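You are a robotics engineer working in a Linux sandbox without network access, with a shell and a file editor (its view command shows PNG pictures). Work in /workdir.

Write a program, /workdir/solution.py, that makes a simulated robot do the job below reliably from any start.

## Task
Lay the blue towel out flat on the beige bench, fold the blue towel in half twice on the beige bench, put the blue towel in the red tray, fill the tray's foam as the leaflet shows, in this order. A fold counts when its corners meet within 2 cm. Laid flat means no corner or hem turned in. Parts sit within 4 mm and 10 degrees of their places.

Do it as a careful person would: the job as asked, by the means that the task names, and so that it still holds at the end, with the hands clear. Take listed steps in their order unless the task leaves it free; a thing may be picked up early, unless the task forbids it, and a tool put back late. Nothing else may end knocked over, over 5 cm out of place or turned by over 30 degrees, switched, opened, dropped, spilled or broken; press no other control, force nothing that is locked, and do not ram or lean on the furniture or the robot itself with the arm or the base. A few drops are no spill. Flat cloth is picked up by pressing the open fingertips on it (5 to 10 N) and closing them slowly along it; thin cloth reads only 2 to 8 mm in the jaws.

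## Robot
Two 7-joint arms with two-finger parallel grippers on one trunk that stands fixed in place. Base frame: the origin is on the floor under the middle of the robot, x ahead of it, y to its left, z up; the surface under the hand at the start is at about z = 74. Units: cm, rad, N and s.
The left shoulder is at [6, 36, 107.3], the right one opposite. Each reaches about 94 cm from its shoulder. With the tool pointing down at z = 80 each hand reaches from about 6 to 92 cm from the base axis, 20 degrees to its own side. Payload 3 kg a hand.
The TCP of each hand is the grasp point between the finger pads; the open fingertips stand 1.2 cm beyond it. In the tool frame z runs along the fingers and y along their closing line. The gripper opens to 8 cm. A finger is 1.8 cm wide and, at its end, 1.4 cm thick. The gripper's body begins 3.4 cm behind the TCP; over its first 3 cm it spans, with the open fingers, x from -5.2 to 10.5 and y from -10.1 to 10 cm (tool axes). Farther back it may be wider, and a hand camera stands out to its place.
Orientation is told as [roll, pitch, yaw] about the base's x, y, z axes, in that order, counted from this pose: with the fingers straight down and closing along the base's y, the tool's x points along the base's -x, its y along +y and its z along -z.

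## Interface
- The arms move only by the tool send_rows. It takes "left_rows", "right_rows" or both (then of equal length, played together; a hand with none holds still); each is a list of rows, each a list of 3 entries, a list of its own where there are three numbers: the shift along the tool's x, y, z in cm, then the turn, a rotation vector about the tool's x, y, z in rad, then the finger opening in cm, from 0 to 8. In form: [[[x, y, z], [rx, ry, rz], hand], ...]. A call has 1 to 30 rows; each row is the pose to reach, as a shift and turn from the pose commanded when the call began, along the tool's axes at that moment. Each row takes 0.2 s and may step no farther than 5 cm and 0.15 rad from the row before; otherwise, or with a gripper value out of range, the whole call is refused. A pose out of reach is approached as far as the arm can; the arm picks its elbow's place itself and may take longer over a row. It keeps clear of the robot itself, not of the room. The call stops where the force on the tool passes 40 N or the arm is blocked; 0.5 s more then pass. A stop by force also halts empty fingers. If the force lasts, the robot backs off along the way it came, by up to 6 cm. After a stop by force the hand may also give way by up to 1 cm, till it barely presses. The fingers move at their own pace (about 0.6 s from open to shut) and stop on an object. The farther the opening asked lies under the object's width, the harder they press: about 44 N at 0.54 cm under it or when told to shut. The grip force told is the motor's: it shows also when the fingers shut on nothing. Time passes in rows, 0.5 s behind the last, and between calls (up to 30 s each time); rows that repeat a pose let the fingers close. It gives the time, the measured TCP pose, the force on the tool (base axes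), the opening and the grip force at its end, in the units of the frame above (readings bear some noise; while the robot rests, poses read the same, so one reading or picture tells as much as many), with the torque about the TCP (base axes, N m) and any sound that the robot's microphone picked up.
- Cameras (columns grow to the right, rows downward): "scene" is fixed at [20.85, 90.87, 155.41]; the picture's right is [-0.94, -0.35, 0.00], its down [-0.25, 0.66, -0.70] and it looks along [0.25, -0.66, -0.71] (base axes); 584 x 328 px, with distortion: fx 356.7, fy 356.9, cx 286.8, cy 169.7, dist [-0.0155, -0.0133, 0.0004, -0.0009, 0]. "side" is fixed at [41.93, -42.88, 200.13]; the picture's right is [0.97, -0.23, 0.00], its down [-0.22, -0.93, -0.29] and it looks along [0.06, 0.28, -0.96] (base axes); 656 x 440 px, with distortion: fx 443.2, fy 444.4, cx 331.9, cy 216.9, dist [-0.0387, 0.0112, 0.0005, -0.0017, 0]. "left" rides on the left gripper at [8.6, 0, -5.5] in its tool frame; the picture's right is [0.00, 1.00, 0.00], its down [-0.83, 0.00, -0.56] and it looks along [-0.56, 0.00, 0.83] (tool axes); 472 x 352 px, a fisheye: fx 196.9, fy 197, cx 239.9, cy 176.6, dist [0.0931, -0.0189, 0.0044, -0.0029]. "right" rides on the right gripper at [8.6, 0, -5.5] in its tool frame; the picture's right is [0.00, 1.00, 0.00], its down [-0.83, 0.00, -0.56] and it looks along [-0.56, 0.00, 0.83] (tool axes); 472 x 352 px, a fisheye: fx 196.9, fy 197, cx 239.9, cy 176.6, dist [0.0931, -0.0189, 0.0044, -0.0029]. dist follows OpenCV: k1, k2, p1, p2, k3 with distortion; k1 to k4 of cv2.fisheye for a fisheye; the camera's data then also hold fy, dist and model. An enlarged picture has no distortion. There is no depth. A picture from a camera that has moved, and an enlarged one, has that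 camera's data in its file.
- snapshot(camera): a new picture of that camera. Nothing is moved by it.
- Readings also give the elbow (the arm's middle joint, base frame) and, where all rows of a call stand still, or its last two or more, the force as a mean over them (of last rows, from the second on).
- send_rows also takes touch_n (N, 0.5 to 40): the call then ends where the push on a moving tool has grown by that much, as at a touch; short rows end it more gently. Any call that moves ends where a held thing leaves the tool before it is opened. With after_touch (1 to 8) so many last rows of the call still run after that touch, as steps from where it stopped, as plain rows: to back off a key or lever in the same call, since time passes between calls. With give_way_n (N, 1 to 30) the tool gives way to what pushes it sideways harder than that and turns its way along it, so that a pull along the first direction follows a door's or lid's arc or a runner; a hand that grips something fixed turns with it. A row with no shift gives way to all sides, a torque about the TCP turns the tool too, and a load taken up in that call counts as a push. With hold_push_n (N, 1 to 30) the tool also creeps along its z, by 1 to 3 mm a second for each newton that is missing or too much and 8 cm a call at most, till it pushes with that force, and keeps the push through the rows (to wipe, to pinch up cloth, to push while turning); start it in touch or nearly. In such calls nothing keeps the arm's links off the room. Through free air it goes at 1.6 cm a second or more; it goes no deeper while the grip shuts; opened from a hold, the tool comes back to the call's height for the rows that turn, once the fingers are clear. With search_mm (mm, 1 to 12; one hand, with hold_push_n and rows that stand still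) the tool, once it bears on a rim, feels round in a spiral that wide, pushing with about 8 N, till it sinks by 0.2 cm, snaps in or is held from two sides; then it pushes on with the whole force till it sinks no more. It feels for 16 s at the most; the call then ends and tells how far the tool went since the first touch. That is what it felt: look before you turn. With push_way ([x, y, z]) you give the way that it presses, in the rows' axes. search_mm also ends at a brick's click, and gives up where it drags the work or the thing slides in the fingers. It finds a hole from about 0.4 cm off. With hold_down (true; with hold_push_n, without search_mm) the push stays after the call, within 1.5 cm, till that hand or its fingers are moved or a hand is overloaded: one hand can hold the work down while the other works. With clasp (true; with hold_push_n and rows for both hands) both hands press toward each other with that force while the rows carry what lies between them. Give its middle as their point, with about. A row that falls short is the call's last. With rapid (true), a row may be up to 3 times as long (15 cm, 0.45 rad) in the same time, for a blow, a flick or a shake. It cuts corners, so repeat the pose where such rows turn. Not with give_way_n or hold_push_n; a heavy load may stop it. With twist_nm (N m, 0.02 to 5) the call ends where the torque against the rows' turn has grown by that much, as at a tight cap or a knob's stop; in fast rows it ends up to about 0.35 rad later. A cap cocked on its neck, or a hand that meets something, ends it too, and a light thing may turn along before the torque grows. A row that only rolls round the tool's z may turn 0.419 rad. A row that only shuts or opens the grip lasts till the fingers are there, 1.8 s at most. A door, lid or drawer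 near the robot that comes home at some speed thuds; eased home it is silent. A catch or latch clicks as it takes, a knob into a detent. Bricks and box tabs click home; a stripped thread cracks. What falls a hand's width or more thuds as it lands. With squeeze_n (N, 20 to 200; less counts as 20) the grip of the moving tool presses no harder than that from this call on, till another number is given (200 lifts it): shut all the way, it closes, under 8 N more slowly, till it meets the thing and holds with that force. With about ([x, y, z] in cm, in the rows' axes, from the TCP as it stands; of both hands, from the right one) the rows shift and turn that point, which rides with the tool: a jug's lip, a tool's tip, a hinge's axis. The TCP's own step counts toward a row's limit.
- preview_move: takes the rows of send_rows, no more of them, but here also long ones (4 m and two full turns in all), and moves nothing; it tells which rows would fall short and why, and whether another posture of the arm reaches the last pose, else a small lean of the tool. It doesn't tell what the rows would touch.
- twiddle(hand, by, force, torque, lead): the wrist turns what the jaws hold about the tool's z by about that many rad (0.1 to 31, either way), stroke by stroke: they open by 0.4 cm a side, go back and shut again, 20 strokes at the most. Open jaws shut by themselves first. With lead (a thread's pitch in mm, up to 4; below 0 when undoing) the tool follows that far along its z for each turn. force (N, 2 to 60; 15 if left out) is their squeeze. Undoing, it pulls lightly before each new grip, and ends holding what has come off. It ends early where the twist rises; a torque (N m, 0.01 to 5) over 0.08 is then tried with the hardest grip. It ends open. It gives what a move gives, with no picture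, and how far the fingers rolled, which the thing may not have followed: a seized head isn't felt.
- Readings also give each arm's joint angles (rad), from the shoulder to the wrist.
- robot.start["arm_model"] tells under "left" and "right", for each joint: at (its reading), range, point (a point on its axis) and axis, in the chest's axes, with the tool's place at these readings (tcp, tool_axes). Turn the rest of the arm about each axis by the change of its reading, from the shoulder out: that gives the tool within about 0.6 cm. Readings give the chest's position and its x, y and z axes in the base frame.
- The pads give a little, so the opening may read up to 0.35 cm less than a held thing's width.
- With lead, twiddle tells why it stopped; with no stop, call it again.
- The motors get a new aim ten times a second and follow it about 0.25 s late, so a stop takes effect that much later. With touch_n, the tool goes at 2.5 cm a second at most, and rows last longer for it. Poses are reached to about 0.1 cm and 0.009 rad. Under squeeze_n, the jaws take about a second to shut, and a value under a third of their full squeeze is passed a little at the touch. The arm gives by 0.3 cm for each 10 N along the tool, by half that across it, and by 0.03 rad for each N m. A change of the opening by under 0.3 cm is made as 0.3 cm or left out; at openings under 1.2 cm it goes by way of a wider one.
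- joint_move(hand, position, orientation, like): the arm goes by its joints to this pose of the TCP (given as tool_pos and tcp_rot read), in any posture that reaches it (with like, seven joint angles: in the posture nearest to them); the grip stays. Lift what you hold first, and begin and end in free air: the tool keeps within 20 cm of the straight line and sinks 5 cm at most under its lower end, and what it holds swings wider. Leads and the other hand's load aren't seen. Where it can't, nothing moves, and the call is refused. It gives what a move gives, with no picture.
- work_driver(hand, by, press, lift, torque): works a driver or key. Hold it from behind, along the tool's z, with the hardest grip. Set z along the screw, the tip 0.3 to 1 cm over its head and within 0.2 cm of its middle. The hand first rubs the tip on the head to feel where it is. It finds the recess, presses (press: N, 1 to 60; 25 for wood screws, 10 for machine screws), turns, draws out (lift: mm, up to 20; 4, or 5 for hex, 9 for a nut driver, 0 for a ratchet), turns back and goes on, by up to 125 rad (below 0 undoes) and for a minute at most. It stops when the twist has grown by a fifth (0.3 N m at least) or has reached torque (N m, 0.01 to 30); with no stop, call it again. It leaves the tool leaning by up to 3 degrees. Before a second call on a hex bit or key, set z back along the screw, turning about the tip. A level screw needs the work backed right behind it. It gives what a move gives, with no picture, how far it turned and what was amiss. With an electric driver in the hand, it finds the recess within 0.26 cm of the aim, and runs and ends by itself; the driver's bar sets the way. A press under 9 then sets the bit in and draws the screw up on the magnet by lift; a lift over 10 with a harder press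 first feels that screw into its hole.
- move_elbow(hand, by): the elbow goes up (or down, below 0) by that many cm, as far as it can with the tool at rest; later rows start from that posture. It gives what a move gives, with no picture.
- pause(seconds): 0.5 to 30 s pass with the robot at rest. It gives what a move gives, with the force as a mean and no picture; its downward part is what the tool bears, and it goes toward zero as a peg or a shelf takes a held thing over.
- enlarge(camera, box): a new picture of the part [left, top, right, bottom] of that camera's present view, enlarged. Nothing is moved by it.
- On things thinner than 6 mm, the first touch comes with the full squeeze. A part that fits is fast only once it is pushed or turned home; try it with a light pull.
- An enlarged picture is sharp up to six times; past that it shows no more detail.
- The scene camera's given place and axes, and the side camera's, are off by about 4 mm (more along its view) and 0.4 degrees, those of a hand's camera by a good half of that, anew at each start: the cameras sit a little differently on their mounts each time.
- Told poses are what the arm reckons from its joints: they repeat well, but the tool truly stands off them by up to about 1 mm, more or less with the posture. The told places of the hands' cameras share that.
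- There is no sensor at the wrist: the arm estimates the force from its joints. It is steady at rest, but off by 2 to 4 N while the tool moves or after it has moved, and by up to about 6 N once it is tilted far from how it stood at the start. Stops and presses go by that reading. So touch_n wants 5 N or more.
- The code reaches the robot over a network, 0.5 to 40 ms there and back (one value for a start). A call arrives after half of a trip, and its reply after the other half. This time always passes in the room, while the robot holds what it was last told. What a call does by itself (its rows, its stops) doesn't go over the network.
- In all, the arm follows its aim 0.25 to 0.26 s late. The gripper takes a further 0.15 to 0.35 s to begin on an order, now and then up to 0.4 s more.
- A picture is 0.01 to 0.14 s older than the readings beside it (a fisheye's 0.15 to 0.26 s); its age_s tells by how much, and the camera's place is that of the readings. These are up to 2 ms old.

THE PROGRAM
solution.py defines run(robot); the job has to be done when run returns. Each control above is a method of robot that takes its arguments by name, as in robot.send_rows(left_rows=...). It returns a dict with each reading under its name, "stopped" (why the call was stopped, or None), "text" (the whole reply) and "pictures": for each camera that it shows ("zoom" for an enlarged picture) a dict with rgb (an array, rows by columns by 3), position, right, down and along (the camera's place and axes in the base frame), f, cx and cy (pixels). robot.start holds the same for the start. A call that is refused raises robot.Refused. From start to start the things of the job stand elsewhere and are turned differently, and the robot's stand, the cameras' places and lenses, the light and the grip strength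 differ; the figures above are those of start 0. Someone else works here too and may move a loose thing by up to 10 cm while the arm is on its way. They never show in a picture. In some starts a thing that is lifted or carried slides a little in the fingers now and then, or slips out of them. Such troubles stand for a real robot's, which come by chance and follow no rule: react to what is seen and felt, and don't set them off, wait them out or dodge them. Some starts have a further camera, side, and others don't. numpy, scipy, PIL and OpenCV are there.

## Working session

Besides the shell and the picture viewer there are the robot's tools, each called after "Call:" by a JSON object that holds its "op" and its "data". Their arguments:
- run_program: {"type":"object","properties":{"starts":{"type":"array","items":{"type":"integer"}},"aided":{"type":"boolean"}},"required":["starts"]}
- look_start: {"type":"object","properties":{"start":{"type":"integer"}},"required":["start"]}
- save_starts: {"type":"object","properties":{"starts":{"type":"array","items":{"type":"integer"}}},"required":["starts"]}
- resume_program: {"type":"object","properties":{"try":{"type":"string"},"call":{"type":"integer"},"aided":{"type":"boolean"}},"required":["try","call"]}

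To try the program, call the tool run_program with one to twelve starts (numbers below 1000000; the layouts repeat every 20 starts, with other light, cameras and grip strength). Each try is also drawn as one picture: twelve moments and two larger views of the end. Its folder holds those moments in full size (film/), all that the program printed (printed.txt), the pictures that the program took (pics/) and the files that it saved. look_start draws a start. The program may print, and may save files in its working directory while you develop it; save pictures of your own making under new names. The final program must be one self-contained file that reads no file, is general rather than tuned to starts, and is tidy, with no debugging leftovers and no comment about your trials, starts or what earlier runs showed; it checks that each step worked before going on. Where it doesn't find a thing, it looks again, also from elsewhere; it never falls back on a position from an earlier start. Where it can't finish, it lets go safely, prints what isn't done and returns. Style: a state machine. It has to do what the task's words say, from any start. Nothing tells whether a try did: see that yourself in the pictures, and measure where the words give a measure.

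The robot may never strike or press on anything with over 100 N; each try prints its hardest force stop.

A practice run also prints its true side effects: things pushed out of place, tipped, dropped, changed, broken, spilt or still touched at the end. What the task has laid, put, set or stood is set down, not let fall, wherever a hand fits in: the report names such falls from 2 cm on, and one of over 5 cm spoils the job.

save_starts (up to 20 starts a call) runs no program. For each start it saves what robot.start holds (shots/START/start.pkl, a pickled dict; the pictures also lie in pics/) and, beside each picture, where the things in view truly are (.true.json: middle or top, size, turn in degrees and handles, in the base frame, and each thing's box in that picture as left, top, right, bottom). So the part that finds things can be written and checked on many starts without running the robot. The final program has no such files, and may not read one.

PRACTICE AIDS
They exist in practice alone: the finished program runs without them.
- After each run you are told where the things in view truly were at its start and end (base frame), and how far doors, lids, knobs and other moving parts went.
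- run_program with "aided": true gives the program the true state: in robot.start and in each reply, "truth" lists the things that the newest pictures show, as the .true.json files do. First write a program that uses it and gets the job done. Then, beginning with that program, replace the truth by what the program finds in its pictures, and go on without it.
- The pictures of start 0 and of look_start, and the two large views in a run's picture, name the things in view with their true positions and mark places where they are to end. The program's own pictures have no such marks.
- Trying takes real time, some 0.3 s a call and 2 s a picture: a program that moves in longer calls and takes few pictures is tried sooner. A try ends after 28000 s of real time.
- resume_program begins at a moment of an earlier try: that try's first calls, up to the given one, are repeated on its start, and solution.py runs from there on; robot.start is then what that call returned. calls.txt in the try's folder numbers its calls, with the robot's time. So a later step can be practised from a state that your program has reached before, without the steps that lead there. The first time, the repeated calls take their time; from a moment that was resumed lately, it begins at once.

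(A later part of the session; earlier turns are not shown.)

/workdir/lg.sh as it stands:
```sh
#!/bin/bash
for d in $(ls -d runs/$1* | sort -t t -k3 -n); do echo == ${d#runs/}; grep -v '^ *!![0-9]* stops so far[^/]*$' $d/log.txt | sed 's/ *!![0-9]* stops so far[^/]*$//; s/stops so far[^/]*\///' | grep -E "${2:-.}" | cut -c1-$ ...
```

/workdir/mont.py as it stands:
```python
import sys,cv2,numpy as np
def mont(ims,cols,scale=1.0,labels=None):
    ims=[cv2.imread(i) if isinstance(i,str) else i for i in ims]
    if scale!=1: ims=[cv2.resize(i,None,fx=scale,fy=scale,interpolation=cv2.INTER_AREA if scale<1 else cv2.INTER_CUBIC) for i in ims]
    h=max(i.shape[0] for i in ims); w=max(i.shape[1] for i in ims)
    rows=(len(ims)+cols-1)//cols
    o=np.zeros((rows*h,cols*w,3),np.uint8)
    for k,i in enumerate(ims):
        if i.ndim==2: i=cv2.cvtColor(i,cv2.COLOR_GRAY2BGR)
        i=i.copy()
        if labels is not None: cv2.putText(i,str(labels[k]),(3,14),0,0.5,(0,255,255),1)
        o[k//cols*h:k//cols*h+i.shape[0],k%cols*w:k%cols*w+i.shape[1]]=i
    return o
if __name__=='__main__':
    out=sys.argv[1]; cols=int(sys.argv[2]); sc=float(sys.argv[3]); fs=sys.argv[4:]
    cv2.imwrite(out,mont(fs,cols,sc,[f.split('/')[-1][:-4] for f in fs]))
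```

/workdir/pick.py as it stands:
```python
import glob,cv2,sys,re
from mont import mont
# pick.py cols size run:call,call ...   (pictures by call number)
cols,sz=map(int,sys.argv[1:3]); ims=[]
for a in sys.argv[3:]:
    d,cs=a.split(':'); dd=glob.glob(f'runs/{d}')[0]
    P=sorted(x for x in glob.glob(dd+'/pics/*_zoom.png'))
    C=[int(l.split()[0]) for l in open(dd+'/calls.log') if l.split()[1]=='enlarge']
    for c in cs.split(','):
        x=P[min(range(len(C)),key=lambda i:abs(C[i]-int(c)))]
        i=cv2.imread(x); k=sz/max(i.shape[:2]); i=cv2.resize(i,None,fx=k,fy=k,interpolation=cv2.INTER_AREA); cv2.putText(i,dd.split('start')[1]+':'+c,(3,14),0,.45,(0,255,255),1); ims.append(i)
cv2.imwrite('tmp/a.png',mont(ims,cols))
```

Call:
{"op": "run_program", "data": {"starts": [261,262,264,267,269,270], "aided": true}}

```text
start 261: the program ran to its end; ended at 163 s after 140 calls; force stops 0; side effects: none; picture: runs/075_start261/film.png
truly, at the start (base frame, cm): blue towel middle [62.0, 3.3, 75.8], its own corners [[64.2, 6.7, 74.1], [72.8, 3.4, 75.8], [69.5, -7.6, 74.1], [48.6, 8.6, 74.1]], 34% lying open; beige bench top [59.8, 3.0, 74.0], turned -90.0 degrees; red tray top [63.0, -29.0, 74.4], turned -90.0 degrees; grease tin middle [46.9, 33.7, 75.8], turned 107.0 degrees; oil bottle middle [42.2, 18.0, 78.3], turned 103.0 degrees; threadlock bottle middle [58.0, 27.6, 77.5], turned 133.0 degrees; bit case middle [41.3, 51.6, 76.1], turned -82.0 degrees; earplug case middle [40.9, 25.0, 76.0], turned -16.0 degrees; air coupling middle [65.9, 10.8, 76.1], turned -74.0 degrees; leaflet middle [76.6, 40.8, 88.3], turned -91.0 degrees; red tray middle [56.5, -29.0, 75.5], turned -90.0 degrees
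truly, at the end (base frame, cm): blue towel middle [62.0, 3.3, 75.8], its own corners [[64.2, 6.7, 74.1], [72.8, 3.4, 75.8], [69.5, -7.6, 74.1], [48.6, 8.6, 74.1]], 34% lying open; beige bench top [59.8, 3.0, 74.0], turned -90.0 degrees; red tray top [63.0, -29.0, 74.4], turned -90.0 degrees; grease tin middle [46.9, 33.7, 75.8], turned 107.0 degrees; oil bottle middle [42.2, 18.0, 78.3], turned 103.0 degrees; threadlock bottle middle [58.0, 27.6, 77.5], turned 133.0 degrees; bit case middle [41.3, 51.6, 76.1], turned -82.0 degrees; earplug case middle [40.9, 25.0, 76.0], turned -16.0 degrees; air coupling middle [65.9, 10.8, 76.1], turned -74.0 degrees; red tray middle [56.5, -29.0, 75.5], turned -90.0 degrees; leaflet middle [76.6, 40.8, 88.3], turned -91.0 degrees

start 262: the program ran to its end; ended at 346 s after 205 calls; force stops 0; side effects: none; picture: runs/075_start262/film.png
truly, at the start (base frame, cm): blue towel middle [59.9, 1.6, 75.9], its own corners [[63.9, 3.6, 74.1], [69.9, -1.8, 76.3], [63.1, -9.8, 74.1], [48.5, 10.2, 74.1]], 33% lying open; beige bench top [64.8, 8.0, 74.0], turned -90.0 degrees; red tray top [68.0, -24.0, 74.4], turned -90.0 degrees; grease tin middle [46.7, 27.1, 75.8], turned 142.0 degrees; oil bottle middle [66.4, 23.7, 78.3], turned 120.0 degrees; threadlock bottle middle [51.2, 35.3, 77.5], turned 131.0 degrees; bit case middle [60.3, 52.2, 76.1], turned 139.0 degrees; earplug case middle [58.2, 38.8, 76.0], turned -3.0 degrees; air coupling middle [59.1, 27.8, 76.1], turned 54.0 degrees; red tray middle [61.5, -24.0, 75.5], turned -90.0 degrees; leaflet middle [81.4, 46.5, 88.3], turned -90.0 degrees
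truly, at the end (base frame, cm): blue towel middle [62.5, -27.5, 75.5], its own corners [[63.6, -24.4, 74.6], [70.0, -28.7, 74.5], [67.8, -37.0, 74.7], [66.2, -36.7, 74.5]], 26% lying open; beige bench top [64.8, 8.0, 74.0], turned -90.0 degrees; red tray top [61.2, -29.8, 74.4], turned -94.0 degrees; grease tin middle [44.4, 61.0, 75.8], turned 140.0 degrees; oil bottle middle [47.5, 48.1, 78.3], turned -111.0 degrees; threadlock bottle middle [51.2, 35.3, 77.5], turned 131.0 degrees; bit case middle [60.3, 52.2, 76.1], turned 139.0 degrees; earplug case middle [58.2, 38.8, 76.0], turned -3.0 degrees; air coupling middle [54.3, 60.0, 76.1], turned 63.0 degrees; red tray middle [54.8, -29.4, 75.5], turned -94.0 degrees; leaflet middle [81.4, 46.5, 88.3], turned -90.0 degrees

start 264: the program ran to its end; ended at 325 s after 183 calls; force stops 1, the hardest at 40 N; side effects: none; picture: runs/075_start264/film.png
truly, at the start (base frame, cm): blue towel middle [71.4, 5.6, 76.0], its own corners [[73.8, 6.3, 74.1], [79.7, -1.6, 75.3], [75.1, -6.2, 75.9], [62.4, 13.8, 77.1]], 29% lying open; beige bench top [69.7, 3.0, 74.0], turned -90.0 degrees; red tray top [73.0, -29.0, 74.4], turned -90.0 degrees; grease tin middle [65.1, 15.6, 75.8], turned -90.0 degrees; oil bottle middle [50.9, 31.8, 78.3], turned -137.0 degrees; threadlock bottle middle [57.0, 46.1, 77.5], turned 121.0 degrees; bit case middle [68.8, 24.3, 76.1], turned -10.0 degrees; earplug case middle [69.6, 30.0, 76.0], turned -17.0 degrees; air coupling middle [62.7, 37.2, 76.1], turned 115.0 degrees; red tray middle [66.5, -29.0, 75.5], turned -90.0 degrees; leaflet middle [86.0, 40.6, 88.3], turned -89.0 degrees
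truly, at the end (base frame, cm): blue towel middle [69.4, 0.5, 74.4], its own corners [[72.2, -9.9, 74.8], [72.4, -9.8, 74.1], [71.4, -9.3, 74.3], [72.6, -10.7, 74.4]], 27% lying open; beige bench top [69.7, 3.0, 74.0], turned -90.0 degrees; red tray top [66.0, -24.3, 74.4], turned -90.0 degrees; grease tin middle [64.0, 53.7, 75.8], turned 6.0 degrees; oil bottle middle [50.9, 31.8, 78.3], turned -137.0 degrees; threadlock bottle middle [57.0, 46.1, 77.5], turned 121.0 degrees; bit case middle [69.1, 45.0, 76.1], turned -179.0 degrees; earplug case middle [69.6, 30.0, 76.0], turned -17.0 degrees; air coupling middle [62.7, 37.2, 76.1], turned 115.0 degrees; red tray middle [59.5, -24.2, 75.5], turned -90.0 degrees; leaflet middle [86.0, 40.6, 88.3], turned -89.0 degrees

start 267: the program ran to its end; ended at 372 s after 219 calls; force stops 0; side effects: none; picture: runs/075_start267/film.png
truly, at the start (base frame, cm): blue towel middle [58.8, -5.0, 75.8], its own corners [[62.5, -4.6, 74.1], [67.1, -12.5, 75.4], [58.8, -17.3, 74.3], [51.8, 5.4, 74.1]], 32% lying open; beige bench top [59.7, -2.0, 74.0], turned -90.0 degrees; red tray top [63.0, -34.0, 74.4], turned -90.0 degrees; grease tin middle [49.9, 43.0, 75.8], turned 33.0 degrees; oil bottle middle [51.8, 16.9, 78.3], turned 7.0 degrees; threadlock bottle middle [54.1, 24.4, 77.5], turned 53.0 degrees; bit case middle [46.1, 10.9, 76.1], turned 75.0 degrees; earplug case middle [64.0, 15.6, 76.0], turned -155.0 degrees; air coupling middle [54.2, 9.3, 76.1], turned 110.0 degrees; leaflet middle [76.3, 35.8, 88.3], turned -90.0 degrees; red tray middle [56.5, -34.0, 75.5], turned -90.0 degrees
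truly, at the end (base frame, cm): blue towel middle [54.9, -35.6, 75.0], its own corners [[62.3, -43.2, 76.9], [60.8, -40.8, 74.5], [60.5, -44.7, 74.6], [62.5, -42.8, 76.6]], 25% lying open; beige bench top [59.7, -2.0, 74.0], turned -90.0 degrees; red tray top [55.9, -34.9, 74.4], turned -91.0 degrees; grease tin middle [49.9, 43.0, 75.8], turned 33.0 degrees; oil bottle middle [40.9, 23.8, 78.3], turned 1.0 degrees; threadlock bottle middle [54.1, 24.4, 77.5], turned 53.0 degrees; bit case middle [55.2, 34.8, 76.1], turned 0.0 degrees; earplug case middle [54.8, 52.6, 76.0], turned -179.0 degrees; air coupling middle [59.9, 43.5, 76.1], turned -130.0 degrees; red tray middle [49.4, -34.7, 75.5], turned -91.0 degrees; leaflet middle [76.3, 35.8, 88.3], turned -90.0 degrees

start 269: the program ran to its end; ended at 248 s after 131 calls; force stops 0; side effects: none; picture: runs/075_start269/film.png
truly, at the start (base frame, cm): blue towel middle [56.9, -1.5, 75.9], its own corners [[58.7, 1.9, 74.1], [67.2, -2.4, 74.2], [65.4, -10.9, 74.1], [44.0, 2.2, 74.1]], 34% lying open; beige bench top [59.7, -2.0, 74.0], turned -90.0 degrees; red tray top [63.0, -34.0, 74.4], turned -90.0 degrees; grease tin middle [57.8, 25.6, 75.8], turned -157.0 degrees; oil bottle middle [48.3, 29.6, 78.3], turned -91.0 degrees; threadlock bottle middle [42.2, 29.5, 77.5], turned 86.0 degrees; bit case middle [46.3, 21.5, 76.1], turned 142.0 degrees; earplug case middle [57.9, 42.5, 76.0], turned -165.0 degrees; air coupling middle [57.5, 14.8, 76.1], turned -167.0 degrees; leaflet middle [76.4, 36.5, 88.3], turned -90.0 degrees; red tray middle [56.5, -34.0, 75.5], turned -90.0 degrees
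truly, at the end (base frame, cm): blue towel middle [50.8, -7.0, 74.2], its own corners [[33.1, -8.8, 73.3], [63.8, -20.3, 75.2], [63.9, -20.0, 74.1], [34.4, -7.2, 72.9]], 51% lying open; beige bench top [59.7, -2.0, 74.0], turned -90.0 degrees; red tray top [63.3, -41.2, 74.4], turned -91.0 degrees; grease tin middle [57.8, 25.6, 75.8], turned -157.0 degrees; oil bottle middle [48.3, 29.6, 78.3], turned -91.0 degrees; threadlock bottle middle [42.2, 29.5, 77.5], turned 86.0 degrees; bit case middle [46.3, 21.5, 76.1], turned 142.0 degrees; earplug case middle [57.9, 42.5, 76.0], turned -165.0 degrees; air coupling middle [47.0, 42.8, 76.1], turned -137.0 degrees; leaflet middle [76.4, 36.5, 88.3], turned -90.0 degrees

start 270: the program ran to its end; ended at 309 s after 184 calls; force stops 0; side effects: none; picture: runs/075_start270/film.png
truly, at the start (base frame, cm): blue towel middle [62.6, -7.1, 75.8], its own corners [[65.7, -6.0, 74.1], [69.7, -16.0, 75.9], [61.3, -21.1, 74.1], [57.3, 2.1, 74.1]], 33% lying open; beige bench top [59.7, -2.0, 74.0], turned -90.0 degrees; red tray top [63.0, -34.0, 74.4], turned -90.0 degrees; grease tin middle [61.6, 17.4, 75.8], turned 83.0 degrees; oil bottle middle [43.5, 39.9, 78.3], turned -13.0 degrees; threadlock bottle middle [55.3, 16.6, 77.5], turned 59.0 degrees; bit case middle [47.2, 30.5, 76.1], turned -4.0 degrees; earplug case middle [59.7, 24.6, 76.0], turned 114.0 degrees; air coupling middle [37.8, 43.7, 76.1], turned -85.0 degrees; leaflet middle [75.8, 32.1, 88.3], turned -90.0 degrees; red tray middle [56.5, -34.0, 75.5], turned -90.0 degrees
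truly, at the end (base frame, cm): blue towel middle [56.5, -33.3, 75.3], its own corners [[61.6, -44.5, 75.1], [62.5, -43.3, 74.5], [58.9, -32.3, 74.5], [61.8, -32.3, 74.5]], 28% lying open; beige bench top [59.7, -2.0, 74.0], turned -90.0 degrees; red tray top [55.6, -35.3, 74.4], turned -93.0 degrees; grease tin middle [41.2, 23.1, 75.8], turned 93.0 degrees; oil bottle middle [43.5, 39.9, 78.3], turned -13.0 degrees; threadlock bottle middle [57.1, 35.1, 77.5], turned 82.0 degrees; bit case middle [47.2, 30.5, 76.1], turned -4.0 degrees; earplug case middle [59.7, 24.6, 76.0], turned 114.0 degrees; air coupling middle [37.8, 43.7, 76.1], turned -85.0 degrees; red tray middle [49.1, -34.9, 75.5], turned -93.0 degrees; leaflet middle [75.8, 32.1, 88.3], turned -90.0 degrees
```

```bash
cd /workdir && ./lg.sh 075 'look[12]|pinned|narrow|shut|lifted|hung|down|Setback|jut|in tray|!!|neat F' 200 | grep -v "neat False.*area [3-9]..\b.*gap [2-9]"; cat runs/075_start261/log.txt | cut -c1-200
```

```text
== 075_start261
Setback in 'clear': the air coupling is not where it was
Setback in 'clear': the air coupling is not where it was
Setback in 'clear': the air coupling is not where it was
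Setback in 'clear': the air coupling is not where it was
Setback in 'clear': the air coupling is not where it was
Setback in 'clear': the air coupling is not where it was
Setback in 'clear': the air coupling is not where it was
Setback in 'clear': the air coupling is not where it was
   in tray [[7.7, 35.7, 0.1], [16.3, 32.4, 1.8], [13.0, 21.4, 0.1], [-7.9, 37.6, 0.1]]
== 075_start262
  press [(0.27, 3), (0.28, 6)] lifted [0.26, 0.31]
   neat False [28.43 33.25] area 945 fill 1.000 gap 0.5 groove 0.0 0.0 c [12.85  0.46] 0.03
  press [(0.29, 3), (0.28, 7)] lifted [0.26, 0.26]
[look1] #115 t206/553 (28.0 -2.0 1.3) (-3.5 9.2 0.1) (-3.3 9.8 0.0) (28.2 -1.7 0.7) 0.51 top 1.4 meet 0.6
  jut 2.53 edge -1.02
  aside 7.0 [-0.23  0.09]  press [(0.32, 3), (0.22, 6)][pinned] #121 t216/577 (28.0 -2.1 1.1) (-3.5 9.2 0.0) (-3.3 9.8 -0.3) (28.2 -1.7 0.6) 0.51 top 1.4 meet 0.6
[3. 5.][narrow] #123 t228/628 (27.9 -2.2 0.9) (-1.9 9.2 2.3) (-2.0 8.6 0.9) (28.2 -1.7 0.5) 0.51 top 2.3 meet 0.6
[3. 8.] 0.44[shut] #126 t235/662 (27.9 -2.2 0.9) (-1.3 9.1 3.4) (-1.2 8.5 2.0) (28.2 -1.7 0.5) 0.5 top 3.4 meet 0.6
  press [(0.24, 4)][pinned] #130 t239/686 (27.9 -2.2 1.0) (-1.3 9.1 3.4) (-1.2 8.5 2.0) (28.2 -1.7 0.5) 0.5 top 3.4 meet 0.6
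  !!131 stopped in row 10 (left hand): the held thing left the tool
[ 6. 12.][narrow] #133 t243/711 (27.8 -2.2 0.9) (-1.4 9.1 3.3) (-1.4 8.5 1.9) (28.2 -1.7 0.5) 0.49 top 3.3 meet 0.6
[-2. 12.] 0.19[shut] #136 t246/727 (27.8 -2.2 0.9) (-1.4 9.1 3.3) (-1.4 8.5 1.8) (28.2 -1.7 0.5) 0.49 top 3.3 meet 0.6
 lifted [0.19, 0.28]
[lifted] #138 t248/739 (27.8 -2.1 1.0) (1.0 8.2 5.6) (1.2 7.5 4.3) (28.2 -1.7 0.6) 0.45 top 5.6 meet 0.8
[down] #143 t256/793 (27.8 -2.2 0.7) (25.2 -0.7 3.7) (25.0 -1.2 2.3) (28.2 -1.7 0.3) 0.27 top 3.7 MEET 3.2
[look2] #148 t266/829 (27.9 -2.3 0.3) (28.5 -2.5 0.5) (27.0 -1.7 0.8) (28.2 -1.8 0.1) 0.27 top 1.5 MEET 1.7
[look2] #162 t287/861 (27.9 -2.3 0.3) (28.5 -2.5 0.5) (27.0 -1.7 0.8) (28.2 -1.8 0.1) 0.27 top 1.5 MEET 1.7
  aside 11.5 [-0.24  0.08]  press [(0.43, 8), (0.33, 18)][pinned] #170 t293/881 (28.0 -2.3 0.3) (28.5 -2.5 0.5) (27.0 -1.7 0.9) (28.2 -1.8 0.1) 0.27 top 1.5 MEET 1.7
  !!171 stopped in row 13 (right hand): the held thing left the tool
[ 9. 12.][narrow] #173 t299/923 (28.0 -2.2 0.3) (28.4 -2.5 0.5) (27.0 -1.9 0.6) (28.2 -1.7 0.1) 0.26 top 2.2 MEET 1.4
[ 9. 16.] 1.34[shut] #176 t302/940 (28.0 -2.2 0.3) (28.5 -2.5 0.5) (27.2 -1.9 0.6) (28.2 -1.7 0.1) 0.25 top 2.3 MEET 1.4
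  press [(0.26, 7)][pinned] #180 t306/966 (28.2 -2.2 0.3) (28.7 -2.5 0.4) (27.2 -1.9 0.6) (28.2 -1.8 0.1) 0.26 top 2.3 MEET 1.5
  !!181 stopped in row 9 (left hand): the held thing left the tool
[ 7. 14.][narrow] #183 t313/1010 (28.5 -2.2 0.3) (29.0 -2.0 0.4) (27.8 -1.6 0.6) (28.4 -1.8 0.1) 0.24 top 2.3 MEET 1.4
[10. 15.] 0.32[shut] #186 t316/1030 (28.5 -2.2 0.4) (29.2 -1.6 0.5) (27.9 -1.3 0.7) (28.4 -1.8 0.2) 0.23 top 3.0 MEET 1.4
 lifted [0.32, 1.29]
[lifted] #189 t319/1050 (28.7 -2.1 0.4) (29.5 -1.5 0.5) (28.2 -1.2 0.7) (28.5 -1.7 0.2) 0.19 top 4.7 MEET 1.3
[hung] #197 t329/1115 (24.5 -15.1 0.5) (28.9 -15.0 0.5) (30.2 -24.6 4.3) (28.9 -24.0 2.5) 0.11 top 19.9 meet 4.3
[down] #200 t335/1157 (23.0 -11.7 0.6) (29.5 -15.7 0.5) (27.5 -24.3 0.7) (25.9 -24.0 0.5) 0.24 top 4.7 meet 7.5
[look2] #205 t346/1193 (22.6 -11.9 0.6) (29.0 -16.2 0.5) (26.8 -24.5 0.7) (25.2 -24.2 0.5) 0.26 top 4.7 meet 7.7
   neat False [16.96 17.78] area 295 fill 0.977 gap 1.7 groove 0.6 0.1 c [ 20.66 -27.95] -0.08
   in tray [[8.4, 5.6, 0.6], [15.1, 1.8, 0.5], [13.5, -6.7, 0.7], [11.9, -6.5, 0.5]]
== 075_start264
  press [(0.32, 6), (0.19, 6)]  !!63 stopped in row 3 (left hand): the held thing left the tool
 lifted [0.0, 0.2]
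Setback in 'spread': a hand missed the towel
  press [(0.37, 8), (0.2, 7)] lifted [0.3, 0.2]
   neat False [27.38 32.45] area 887 fill 0.998 gap 0.9 groove 0.0 0.0 c [12.75  0.47] 0.04
  press [(0.32, 10), (0.25, 6)] lifted [0.3, 0.25]
[look1] #124 t245/722 (-3.1 24.0 -0.3) (26.5 7.6 0.1) (26.5 7.6 0.2) (-2.8 23.4 0.0) 0.52 top 1.1 meet 0.7
  jut 2.08 edge -0.34
  aside 7.0 [-0.22  0.12]  press [(0.37, 6), (0.18, 6)][pinned] #130 t254/743 (-3.1 24.0 0.1) (26.5 7.6 0.1) (26.5 7.6 0.2) (-2.9 23.4 0.4) 0.52 top 1.1 meet 0.6
[ 6. 11.][narrow] #132 t260/781 (-1.6 22.9 1.8) (26.5 7.6 0.1) (26.0 8.1 0.3) (-1.6 23.2 2.9) 0.51 top 2.9 meet 0.6
[6. 5.] 0.28[shut] #135 t262/796 (-0.8 22.3 2.2) (26.5 7.6 0.1) (26.0 8.1 0.3) (-0.8 22.5 3.4) 0.5 top 3.4 meet 0.6
  press [(0.27, 7)][pinned] #139 t267/823 (-0.8 22.3 2.2) (26.3 7.6 0.1) (26.0 8.1 0.3) (-0.8 22.5 3.4) 0.5 top 3.4 meet 0.6
  !!140 stopped in row 9 (left hand): the held thing left the tool
  !!141 stopped in row 2 (left hand): the held thing left the tool
[10.  6.][narrow] #143 t274/866 (-0.8 22.3 2.2) (26.5 7.7 0.1) (26.0 8.3 0.3) (-0.9 22.5 3.4) 0.49 top 3.4 meet 0.7
  !!144 stopped in row 2 (left hand):  limit at 40 N
[1. 7.] 0.2[shut] #147 t276/884 (-0.8 22.3 2.2) (26.5 7.7 0.1) (26.0 8.2 0.3) (-0.9 22.5 3.4) 0.48 top 3.4 meet 0.6
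 lifted [0.2, 0.28]
[lifted] #149 t278/895 (1.6 20.9 4.7) (26.5 7.7 0.1) (26.0 8.3 0.3) (1.6 21.1 6.0) 0.44 top 6.0 meet 0.7
[down] #154 t285/950 (23.2 9.1 2.8) (26.5 7.7 0.1) (25.0 8.3 0.3) (23.5 9.2 4.0) 0.25 top 4.0 MEET 3.5
[look2] #159 t295/988 (26.2 7.6 0.8) (26.5 7.7 0.1) (25.5 8.2 0.3) (26.6 6.8 0.4) 0.27 top 2.2 MEET 1.8
[look2] #173 t317/1027 (26.2 7.6 0.8) (26.5 7.7 0.1) (25.5 8.2 0.3) (26.6 6.8 0.4) 0.27 top 2.2 MEET 1.8
  aside 13.0 [-0.22  0.13]  !!179 left hand: row 10 (row 10: the arm is stretched; short by 1.9 cm and 0.052 rad)
Setback in 'stow': a move was cut short
   in tray [[12.7, 14.3, 0.8], [12.9, 14.4, 0.1], [11.9, 14.9, 0.3], [13.1, 13.5, 0.4]]
== 075_start267
  press [(0.28, 6), (0.23, 4)]  !!83 stopped in row 4 (right hand): the held thing left the tool
 lifted [0.25, 0.18]
   neat False [26.76 32.62] area 872 fill 0.999 gap 0.4 groove 0.0 0.0 c [12.7   0.97] 0.01
  press [(0.31, 10), (0.26, 6)] lifted [0.25, 0.25]
[look1] #129 t244/658 (-3.2 14.3 -0.6) (28.2 2.3 0.1) (28.1 2.3 0.3) (-2.9 14.0 -0.4) 0.52 top 1.2 meet 0.4
  jut 2.02 edge -0.27
  aside 7.0 [-0.24  0.08]  press [(0.34, 10), (0.23, 5)][pinned] #135 t252/677 (-3.2 14.3 -0.3) (28.2 2.3 0.1) (28.1 2.3 0.3) (-2.9 14.0 -0.1) 0.52 top 1.2 meet 0.5
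[10.  7.][narrow] #137 t257/703 (-1.4 13.6 0.4) (28.2 2.3 0.1) (28.1 2.3 0.3) (-1.8 13.5 1.2) 0.51 top 2.1 meet 0.4
[10. -2.] 1.3[shut] #140 t260/717 (-0.7 13.5 0.5) (28.2 2.3 0.1) (28.1 2.3 0.3) (-1.2 13.3 1.6) 0.5 top 2.6 meet 0.6
  press [(0.26, 11)][pinned] #144 t265/746 (-0.7 13.5 0.5) (28.2 2.3 0.1) (28.1 2.3 0.3) (-1.2 13.3 1.6) 0.5 top 2.6 meet 0.6
  !!145 stopped in row 9 (left hand): the held thing left the tool
[9. 0.][narrow] #147 t271/786 (-0.7 13.5 0.5) (28.1 2.7 0.1) (27.9 2.9 0.3) (-1.2 13.3 1.6) 0.49 top 2.6 meet 0.6
[0. 1.] 0.18[shut] #150 t273/801 (-0.7 13.5 0.5) (28.1 2.7 0.1) (27.9 2.9 0.3) (-1.2 13.3 1.6) 0.49 top 2.6 meet 0.6
 lifted [0.18, 1.3]
[lifted] #153 t275/815 (1.9 12.6 3.3) (28.1 2.7 0.1) (27.9 2.9 0.3) (1.4 12.3 4.4) 0.45 top 5.4 meet 0.6
[down] #158 t283/874 (25.4 4.9 0.8) (28.1 2.7 0.1) (27.9 2.8 0.3) (25.1 4.0 2.4) 0.24 top 3.5 MEET 3.5
[look2] #163 t294/915 (29.8 4.1 1.9) (28.1 2.7 0.1) (27.9 2.8 0.3) (29.8 2.7 1.6) 0.27 top 2.0 MEET 2.2
[look2] #177 t316/952 (29.8 4.1 1.9) (28.1 2.7 0.1) (27.9 2.8 0.3) (29.8 2.7 1.6) 0.27 top 2.0 MEET 2.2
  aside 13.0 [-0.24  0.08]  press [(0.46, 10), (0.26, 6)][pinned] #186 t322/974 (29.3 3.9 2.0) (28.1 2.7 0.1) (27.9 2.8 0.3) (29.8 2.8 1.6) 0.27 top 2.0 MEET 1.9
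[11.  7.][narrow] #188 t327/1009 (29.2 3.7 2.0) (28.1 2.7 0.1) (27.9 2.8 0.3) (29.8 2.7 1.7) 0.24 top 2.9 MEET 1.9
[11. 11.] 1.37[shut] #191 t330/1029 (29.5 3.7 2.0) (28.1 2.7 0.1) (27.9 2.8 0.3) (29.8 2.7 1.6) 0.24 top 2.8 MEET 1.9
  press [(0.32, 8)][pinned] #195 t333/1054 (29.6 3.6 1.9) (28.2 2.7 0.1) (28.0 2.8 0.3) (30.0 2.7 1.6) 0.24 top 2.6 MEET 1.9
[14. 11.][narrow] #197 t337/1084 (29.8 3.6 1.9) (28.2 2.7 0.1) (28.0 2.8 0.3) (30.0 2.7 1.6) 0.24 top 2.6 MEET 2.0
[14. 11.] 1.37[shut] #200 t340/1101 (29.8 3.6 1.9) (28.2 2.7 0.1) (28.0 2.8 0.3) (30.0 2.7 1.6) 0.23 top 2.6 MEET 2.0
 lifted [1.33, 1.3]
[lifted] #203 t343/1115 (30.8 3.3 1.8) (29.1 2.4 0.1) (29.0 2.5 0.3) (31.0 2.5 1.6) 0.2 top 5.3 MEET 2.0
[hung] #211 t354/1191 (32.3 -19.7 5.9) (26.3 -18.9 3.5) (27.9 -21.4 6.0) (31.6 -19.6 4.5) 0.07 top 20.2 MEET 6.1
[down] #214 t360/1238 (26.9 -20.6 3.0) (25.2 -18.3 0.5) (25.0 -22.2 0.6) (27.0 -20.3 2.7) 0.23 top 3.9 MEET 3.9
[look2] #219 t372/1281 (26.3 -20.7 2.9) (24.8 -18.3 0.5) (24.5 -22.2 0.6) (26.5 -20.3 2.6) 0.25 top 2.9 MEET 3.9
   in tray [[13.0, -8.3, 2.9], [11.5, -5.9, 0.5], [11.3, -9.8, 0.6], [13.2, -7.9, 2.6]]
== 075_start269
  press [(0.31, 9), (0.28, 9)]  !!47 stopped in row 3 (right hand): the held thing left the tool
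 lifted [0.25, 0.21]
   neat False [31.72 32.39] area 1014 fill 0.987 gap 2.3 groove 3.0 2.9 c [18.21 -0.07] 0.01
  press [(0.46, 8), (0.27, 9)] lifted [0.19, 0.25]
   neat False [26.76 33.2 ] area 887 fill 0.998 gap 0.9 groove 0.0 0.0 c [12.02  0.18] -0.03
   neat False [33.56 33.3 ] area 1118 fill 1.000 gap 1.1 groove 0.0 0.0 c [18.22  0.13] -0.01
  press [(0.37, 7), (0.3, 9)]  !!97 stopped in row 3 (right hand): the held thing left the tool
 lifted [0.19, 0.0]
Setback in 'spread': a hand missed the towel
  press [(0.36, 8), (0.28, 8)] lifted [0.23, 0.23]
[look1] #127 t244/749 (-2.9 13.7 -0.7) (27.8 2.2 1.2) (27.9 2.5 0.1) (-1.6 15.3 -1.1) 0.51 top 1.6 meet 2.1
   neat False [33.68 16.77] area 563 fill 0.997 gap 1.4 groove 0.0 0.0 c [14.71  3.39] -0.36
Setback in 'fold_once': the first fold is not neat
   in tray [[-24.3, 31.9, -0.7], [6.6, 20.9, 1.2], [6.7, 21.2, 0.1], [-23.0, 33.5, -1.1]]
== 075_start270
  press [(0.25, 5), (0.29, 6)] lifted [0.26, 0.22]
   neat False [28.27 33.08] area 934 fill 0.999 gap 0.7 groove 0.0 0.0 c [12.53  1.5 ] 0.03
  press [(0.28, 6), (0.28, 8)] lifted [0.26, 0.28]
[look1] #98 t181/522 (-3.6 14.6 -0.8) (27.8 2.4 0.1) (28.0 2.2 0.2) (-3.0 14.4 -0.3) 0.52 top 0.7 meet 0.6
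  jut 2.44 edge -1.04
  aside 7.0 [-0.23  0.09]  press [(0.35, 7), (0.19, 7)][pinned] #104 t189/541 (-3.7 14.6 -0.3) (27.8 2.4 0.1) (28.0 2.2 0.2) (-3.2 14.2 0.0) 0.52 top 0.7 meet 0.6
  !!105 stopped in row 14 (right hand): the held thing left the tool
[8. 8.][narrow] #107 t194/569 (-2.2 14.3 1.1) (27.8 2.4 0.1) (27.8 2.3 0.2) (-2.8 13.6 1.2) 0.51 top 1.7 meet 0.9
[8. 4.] 0.4[shut] #110 t202/610 (-1.6 13.8 1.8) (27.8 2.4 0.1) (27.8 2.3 0.2) (-1.8 13.2 2.1) 0.51 top 2.3 meet 0.6
  press [(0.28, 8)][pinned] #114 t206/639 (-1.5 13.9 1.8) (27.8 2.4 0.1) (27.8 2.3 0.2) (-1.8 13.2 2.1) 0.51 top 2.3 meet 0.8
[11.  5.][narrow] #116 t209/659 (-1.5 13.9 1.8) (27.8 2.5 0.1) (27.8 2.5 0.3) (-1.8 13.3 2.1) 0.5 top 2.3 meet 0.7
[-0.  5.] 0.2[shut] #119 t212/675 (-1.5 13.9 1.8) (27.8 2.5 0.1) (27.8 2.5 0.3) (-1.8 13.3 2.1) 0.49 top 2.3 meet 0.7
 lifted [0.2, 0.28]
[lifted] #121 t213/686 (1.1 12.9 4.5) (27.8 2.5 0.1) (27.8 2.5 0.3) (0.9 12.2 4.8) 0.45 top 5.1 meet 0.7
[down] #126 t221/750 (24.8 3.6 2.5) (27.8 2.5 0.1) (27.9 2.6 0.2) (24.6 3.0 2.7) 0.26 top 3.1 MEET 3.4
[look2] #131 t232/790 (27.3 2.5 1.8) (27.8 2.5 0.1) (27.9 2.5 0.2) (27.4 2.0 1.4) 0.27 top 1.9 MEET 0.7
[look2] #145 t253/824 (27.3 2.5 1.8) (27.8 2.5 0.1) (27.9 2.5 0.2) (27.4 2.0 1.4) 0.27 top 1.9 MEET 0.7
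  aside 7.0 [-0.23  0.09]  press [(0.43, 8), (0.35, 10)][pinned] #150 t259/844 (27.0 2.5 2.1) (27.8 2.5 0.1) (27.9 2.5 0.2) (27.4 2.0 1.5) 0.26 top 2.1 MEET 0.9
[ 9. 10.][narrow] #152 t263/872 (27.0 2.4 1.9) (27.8 2.5 0.1) (27.9 2.5 0.2) (27.4 1.9 1.4) 0.26 top 2.0 MEET 0.9
[ 8. 10.] 1.37[shut] #155 t266/891 (27.0 2.4 2.0) (27.8 2.5 0.1) (27.9 2.5 0.2) (27.4 1.9 1.4) 0.25 top 2.2 MEET 0.9
  press [(0.33, 9)][pinned] #159 t270/914 (27.3 2.3 1.5) (27.8 2.5 0.1) (27.9 2.5 0.2) (27.4 1.9 1.4) 0.25 top 2.1 MEET 0.8
[13. 10.][narrow] #161 t275/946 (27.6 2.2 1.4) (27.8 2.4 0.1) (28.1 2.4 0.2) (27.6 1.8 1.4) 0.24 top 2.1 MEET 0.8
  !!162 stopped in row 1 (left hand): the held thing left the tool
[11. 10.] 0.89[shut] #165 t279/973 (27.8 2.1 1.4) (27.9 2.3 0.1) (28.2 2.3 0.2) (27.8 1.7 1.4) 0.24 top 2.1 MEET 0.8
 lifted [0.5, 1.33]
[lifted] #168 t281/990 (28.3 1.7 1.4) (28.5 1.9 0.1) (28.8 1.9 0.2) (28.5 1.3 1.4) 0.21 top 5.0 MEET 0.7
[hung] #176 t291/1056 (29.0 -22.2 4.6) (27.1 -20.2 2.7) (23.6 -9.6 0.5) (26.4 -9.4 0.5) 0.09 top 19.8 meet 2.8
[down] #179 t298/1097 (26.9 -21.7 1.0) (27.5 -20.4 0.5) (23.6 -9.5 0.5) (26.5 -9.4 0.5) 0.25 top 6.0 meet 2.9
[look2] #184 t309/1142 (25.6 -22.0 1.1) (26.5 -20.8 0.5) (22.9 -9.8 0.5) (25.8 -9.8 0.5) 0.28 top 5.9 meet 2.9
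   in tray [[13.0, -8.9, 1.1], [13.8, -7.7, 0.5], [9.7, 3.1, 0.5], [12.5, 3.3, 0.5]]
>> survey @0 t0
>> clear @8 t7
Setback in 'clear': the air coupling is not where it was
>> clear @21 t21
Setback in 'clear': the air coupling is not where it was
>> clear @38 t41
Setback in 'clear': the air coupling is not where it was
>> clear @55 t63
Setback in 'clear': the air coupling is not where it was
>> clear @72 t85
Setback in 'clear': the air coupling is not where it was
>> clear @89 t105
Setback in 'clear': the air coupling is not where it was
>> clear @106 t125
Setback in 'clear': the air coupling is not where it was
>> clear @123 t145
Setback in 'clear': the air coupling is not where it was
Giving up on 'clear'.
Giving up on 'tidy'.
Not done: lay the towel flat; fold it twice; put it in the tray; fill the foam; put the tray back
[end] #140 t163/264 (28.2 24.2 0.1) (36.8 20.9 1.8) (33.5 9.9 0.1) (12.6 26.1 0.1) 0.34 top 5.3 
   in tray [[7.7, 35.7, 0.1], [16.3, 32.4, 1.8], [13.0, 21.4, 0.1], [-7.9, 37.6, 0.1]]
END tray [0. 0.] 0.0 oil 54.51/-0.50/0 gre 55.80/-0.50/0 bit 80.44/-0.50/8 thr 59.04/-0.50/0 air 50.23/-0.50/0 ear 46.76/-0.50/-16
```

```bash
cd /workdir && python pick.py 4 400 075_start270:152,155,168,176 075_start262:173,176,189,197 075_start267:137,140,153,158 075_start267:188,191,203,211; f(){ awk -v a=$2 -v b=$3 '$1>=a && $1<=b' runs/075_start$1/calls.log | grep -v enlarge | sed 's/ q\[[^]]*\]//g' | cut -c1-300; echo; }; f 267 136 152; f 270 151 170
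```

```text
136 send_rows squeeze_n=200 t257.0 |l12 [63.2,-12.88,75.65] [0.0,-0.25,-1.91] w1.91 F[-2.9,1.3,9.6] |r12 [35.11,-8.21,75.35] [-0.34,-0.24,1.27] w1.48 F[-0.6,-0.3,6.6]
138 send_rows  t259.0 |l3 [63.2,-12.88,75.65] [0.0,-0.25,-1.91] w1.91 F[-3.0,1.2,9.8] |r3 [35.59,-8.34,75.74] [-0.34,-0.24,1.27] w1.3 F[0.6,0.2,-1.5]
139 send_rows  t259.7 |r1 [35.6,-8.34,75.74] [-0.34,-0.24,1.27] w1.3 F[0.7,0.2,-1.5]
141 send_rows  t262.6 |l8 [38.55,4.53,79.26] [0.05,-0.25,-1.92] w3.64 F[0.0,-0.4,1.5]
142 send_rows  t263.4 |l1 [38.54,4.49,76.18] [0.05,-0.25,-1.92] w3.64 F[-1.5,0.1,1.6]
143 send_rows  t264.9 |l5 [38.6,4.54,75.55] [0.05,-0.25,-1.92] w3.67 F[-3.2,3.0,10.7]
145 send_rows squeeze_n=200 t269.8 |l10 [39.49,4.21,75.62] [0.09,-0.24,-1.93] w1.44 F[-1.9,-0.7,1.1] |r10 [35.64,-8.37,75.71] [-0.34,-0.24,1.27] w1.3 F[2.4,-0.2,0.3] !! stopped in row 9 (left hand): the held thing left the tool; the commanded pose is now the measured one
146 send_rows squeeze_n=200 t271.1 |l2 [39.39,4.28,75.58] [0.1,-0.25,-1.93] w1.22 F[-4.7,2.8,9.4] |r2 [35.62,-8.37,75.71] [-0.34,-0.24,1.27] w1.3 F[2.4,-0.3,0.3]
148 send_rows  t272.5 |l3 [39.85,4.11,75.72] [0.14,-0.26,-1.94] w0.18 F[-1.0,0.9,0.3] |r3 [35.63,-8.38,75.71] [-0.34,-0.25,1.27] w1.3 F[2.8,-0.3,0.6]
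149 send_rows  t273.2 |l1 [39.86,4.12,75.74] [0.14,-0.26,-1.94] w0.18 F[-0.9,0.9,0.2]
151 send_rows  t274.0 |l1 [39.85,4.12,75.74] [0.14,-0.26,-1.94] w0.18 F[-0.8,0.8,0.3] |r1 [35.63,-8.37,75.71] [-0.34,-0.25,1.27] w1.3 F[2.8,-0.4,0.8]
152 send_rows  t275.3 |l4 [42.51,3.16,78.45] [0.14,-0.26,-1.94] w0.18 F[-0.6,-1.4,2.6] |r4 [38.25,-9.33,78.51] [-0.34,-0.24,1.27] w1.3 F[1.5,-0.5,-0.7]

151 send_rows squeeze_n=200 t263.3 |l16 [62.45,-13.41,75.79] [0.01,-0.25,-1.93] w1.9 F[-3.8,1.3,8.6] |r16 [51.08,-14.08,75.68] [-0.13,-0.26,1.23] w1.55 F[-5.0,1.0,10.0]
153 send_rows  t265.4 |l3 [62.45,-13.41,75.79] [0.01,-0.25,-1.93] w1.9 F[-3.6,1.3,8.3] |r3 [51.28,-14.2,75.76] [-0.19,-0.25,1.23] w1.37 F[-7.9,-0.5,9.5]
154 send_rows  t266.1 |r1 [51.28,-14.2,75.76] [-0.19,-0.25,1.23] w1.37 F[-8.0,-0.3,9.8]
156 send_rows  t267.7 |l5 [54.72,-0.95,79.29] [0.06,-0.25,-1.94] w5.06 F[0.0,-0.4,-0.6]
157 send_rows  t268.5 |l1 [54.76,-0.9,76.2] [0.05,-0.25,-1.94] w5.06 F[0.1,-0.3,0.2]
158 send_rows  t270.0 |l5 [54.75,-0.88,75.62] [0.05,-0.25,-1.94] w5.08 F[-0.4,1.3,9.4]
160 send_rows squeeze_n=200 t274.6 |l16 [56.32,-1.4,75.63] [0.12,-0.25,-1.94] w1.28 F[-8.0,6.6,13.1] |r16 [51.33,-14.2,75.75] [-0.18,-0.25,1.24] w1.37 F[-8.2,-0.1,9.8]
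162 send_rows  t275.5 |l3 [56.41,-1.4,75.66] [0.13,-0.25,-1.94] w1.34 F[-0.5,0.4,0.9] |r3 [51.38,-14.21,75.77] [-0.18,-0.25,1.24] w1.34 F[-3.5,-1.7,5.3] !! stopped in row 1 (left hand): the held thing left the tool; the commanded pose is now the measured one
163 send_rows  t277.9 |l3 [56.65,-1.59,75.72] [0.18,-0.25,-1.95] w0.89 F[-7.2,6.3,11.1] |r3 [51.36,-14.2,75.77] [-0.19,-0.25,1.24] w1.34 F[-4.8,0.3,10.4]
164 send_rows  t278.6 |l1 [56.65,-1.59,75.72] [0.18,-0.25,-1.95] w0.89 F[-7.3,6.3,11.2]
166 send_rows  t279.4 |l1 [56.65,-1.59,75.72] [0.18,-0.25,-1.95] w0.89 F[-7.2,6.3,11.1] |r1 [51.36,-14.2,75.77] [-0.19,-0.25,1.24] w1.34 F[-4.6,0.5,10.4]
167 send_rows  t281.0 |l5 [59.37,-2.71,78.47] [0.19,-0.25,-1.95] w0.5 F[-1.0,-2.2,1.0] |r5 [54.17,-15.29,78.43] [-0.2,-0.25,1.24] w1.33 F[0.2,1.6,-1.0]
169 send_rows  t283.4 |l9 [66.11,-5.11,97.01] [0.0,-0.25,-1.93] w0.48 F[-0.3,-1.7,-0.7] |r9 [61.4,-17.66,96.87] [0.0,-0.25,1.21] w1.33 F[-0.2,1.9,-0.8]
170 send_rows  t285.8 |l7 [61.26,-28.83,97.03] [0.09,-0.34,-1.65] w0.38 F[-0.4,-0.7,-1.3] |r7 [60.52,-41.75,96.94] [0.0,-0.25,1.51] w1.33 F[0.4,0.0,0.6]
```

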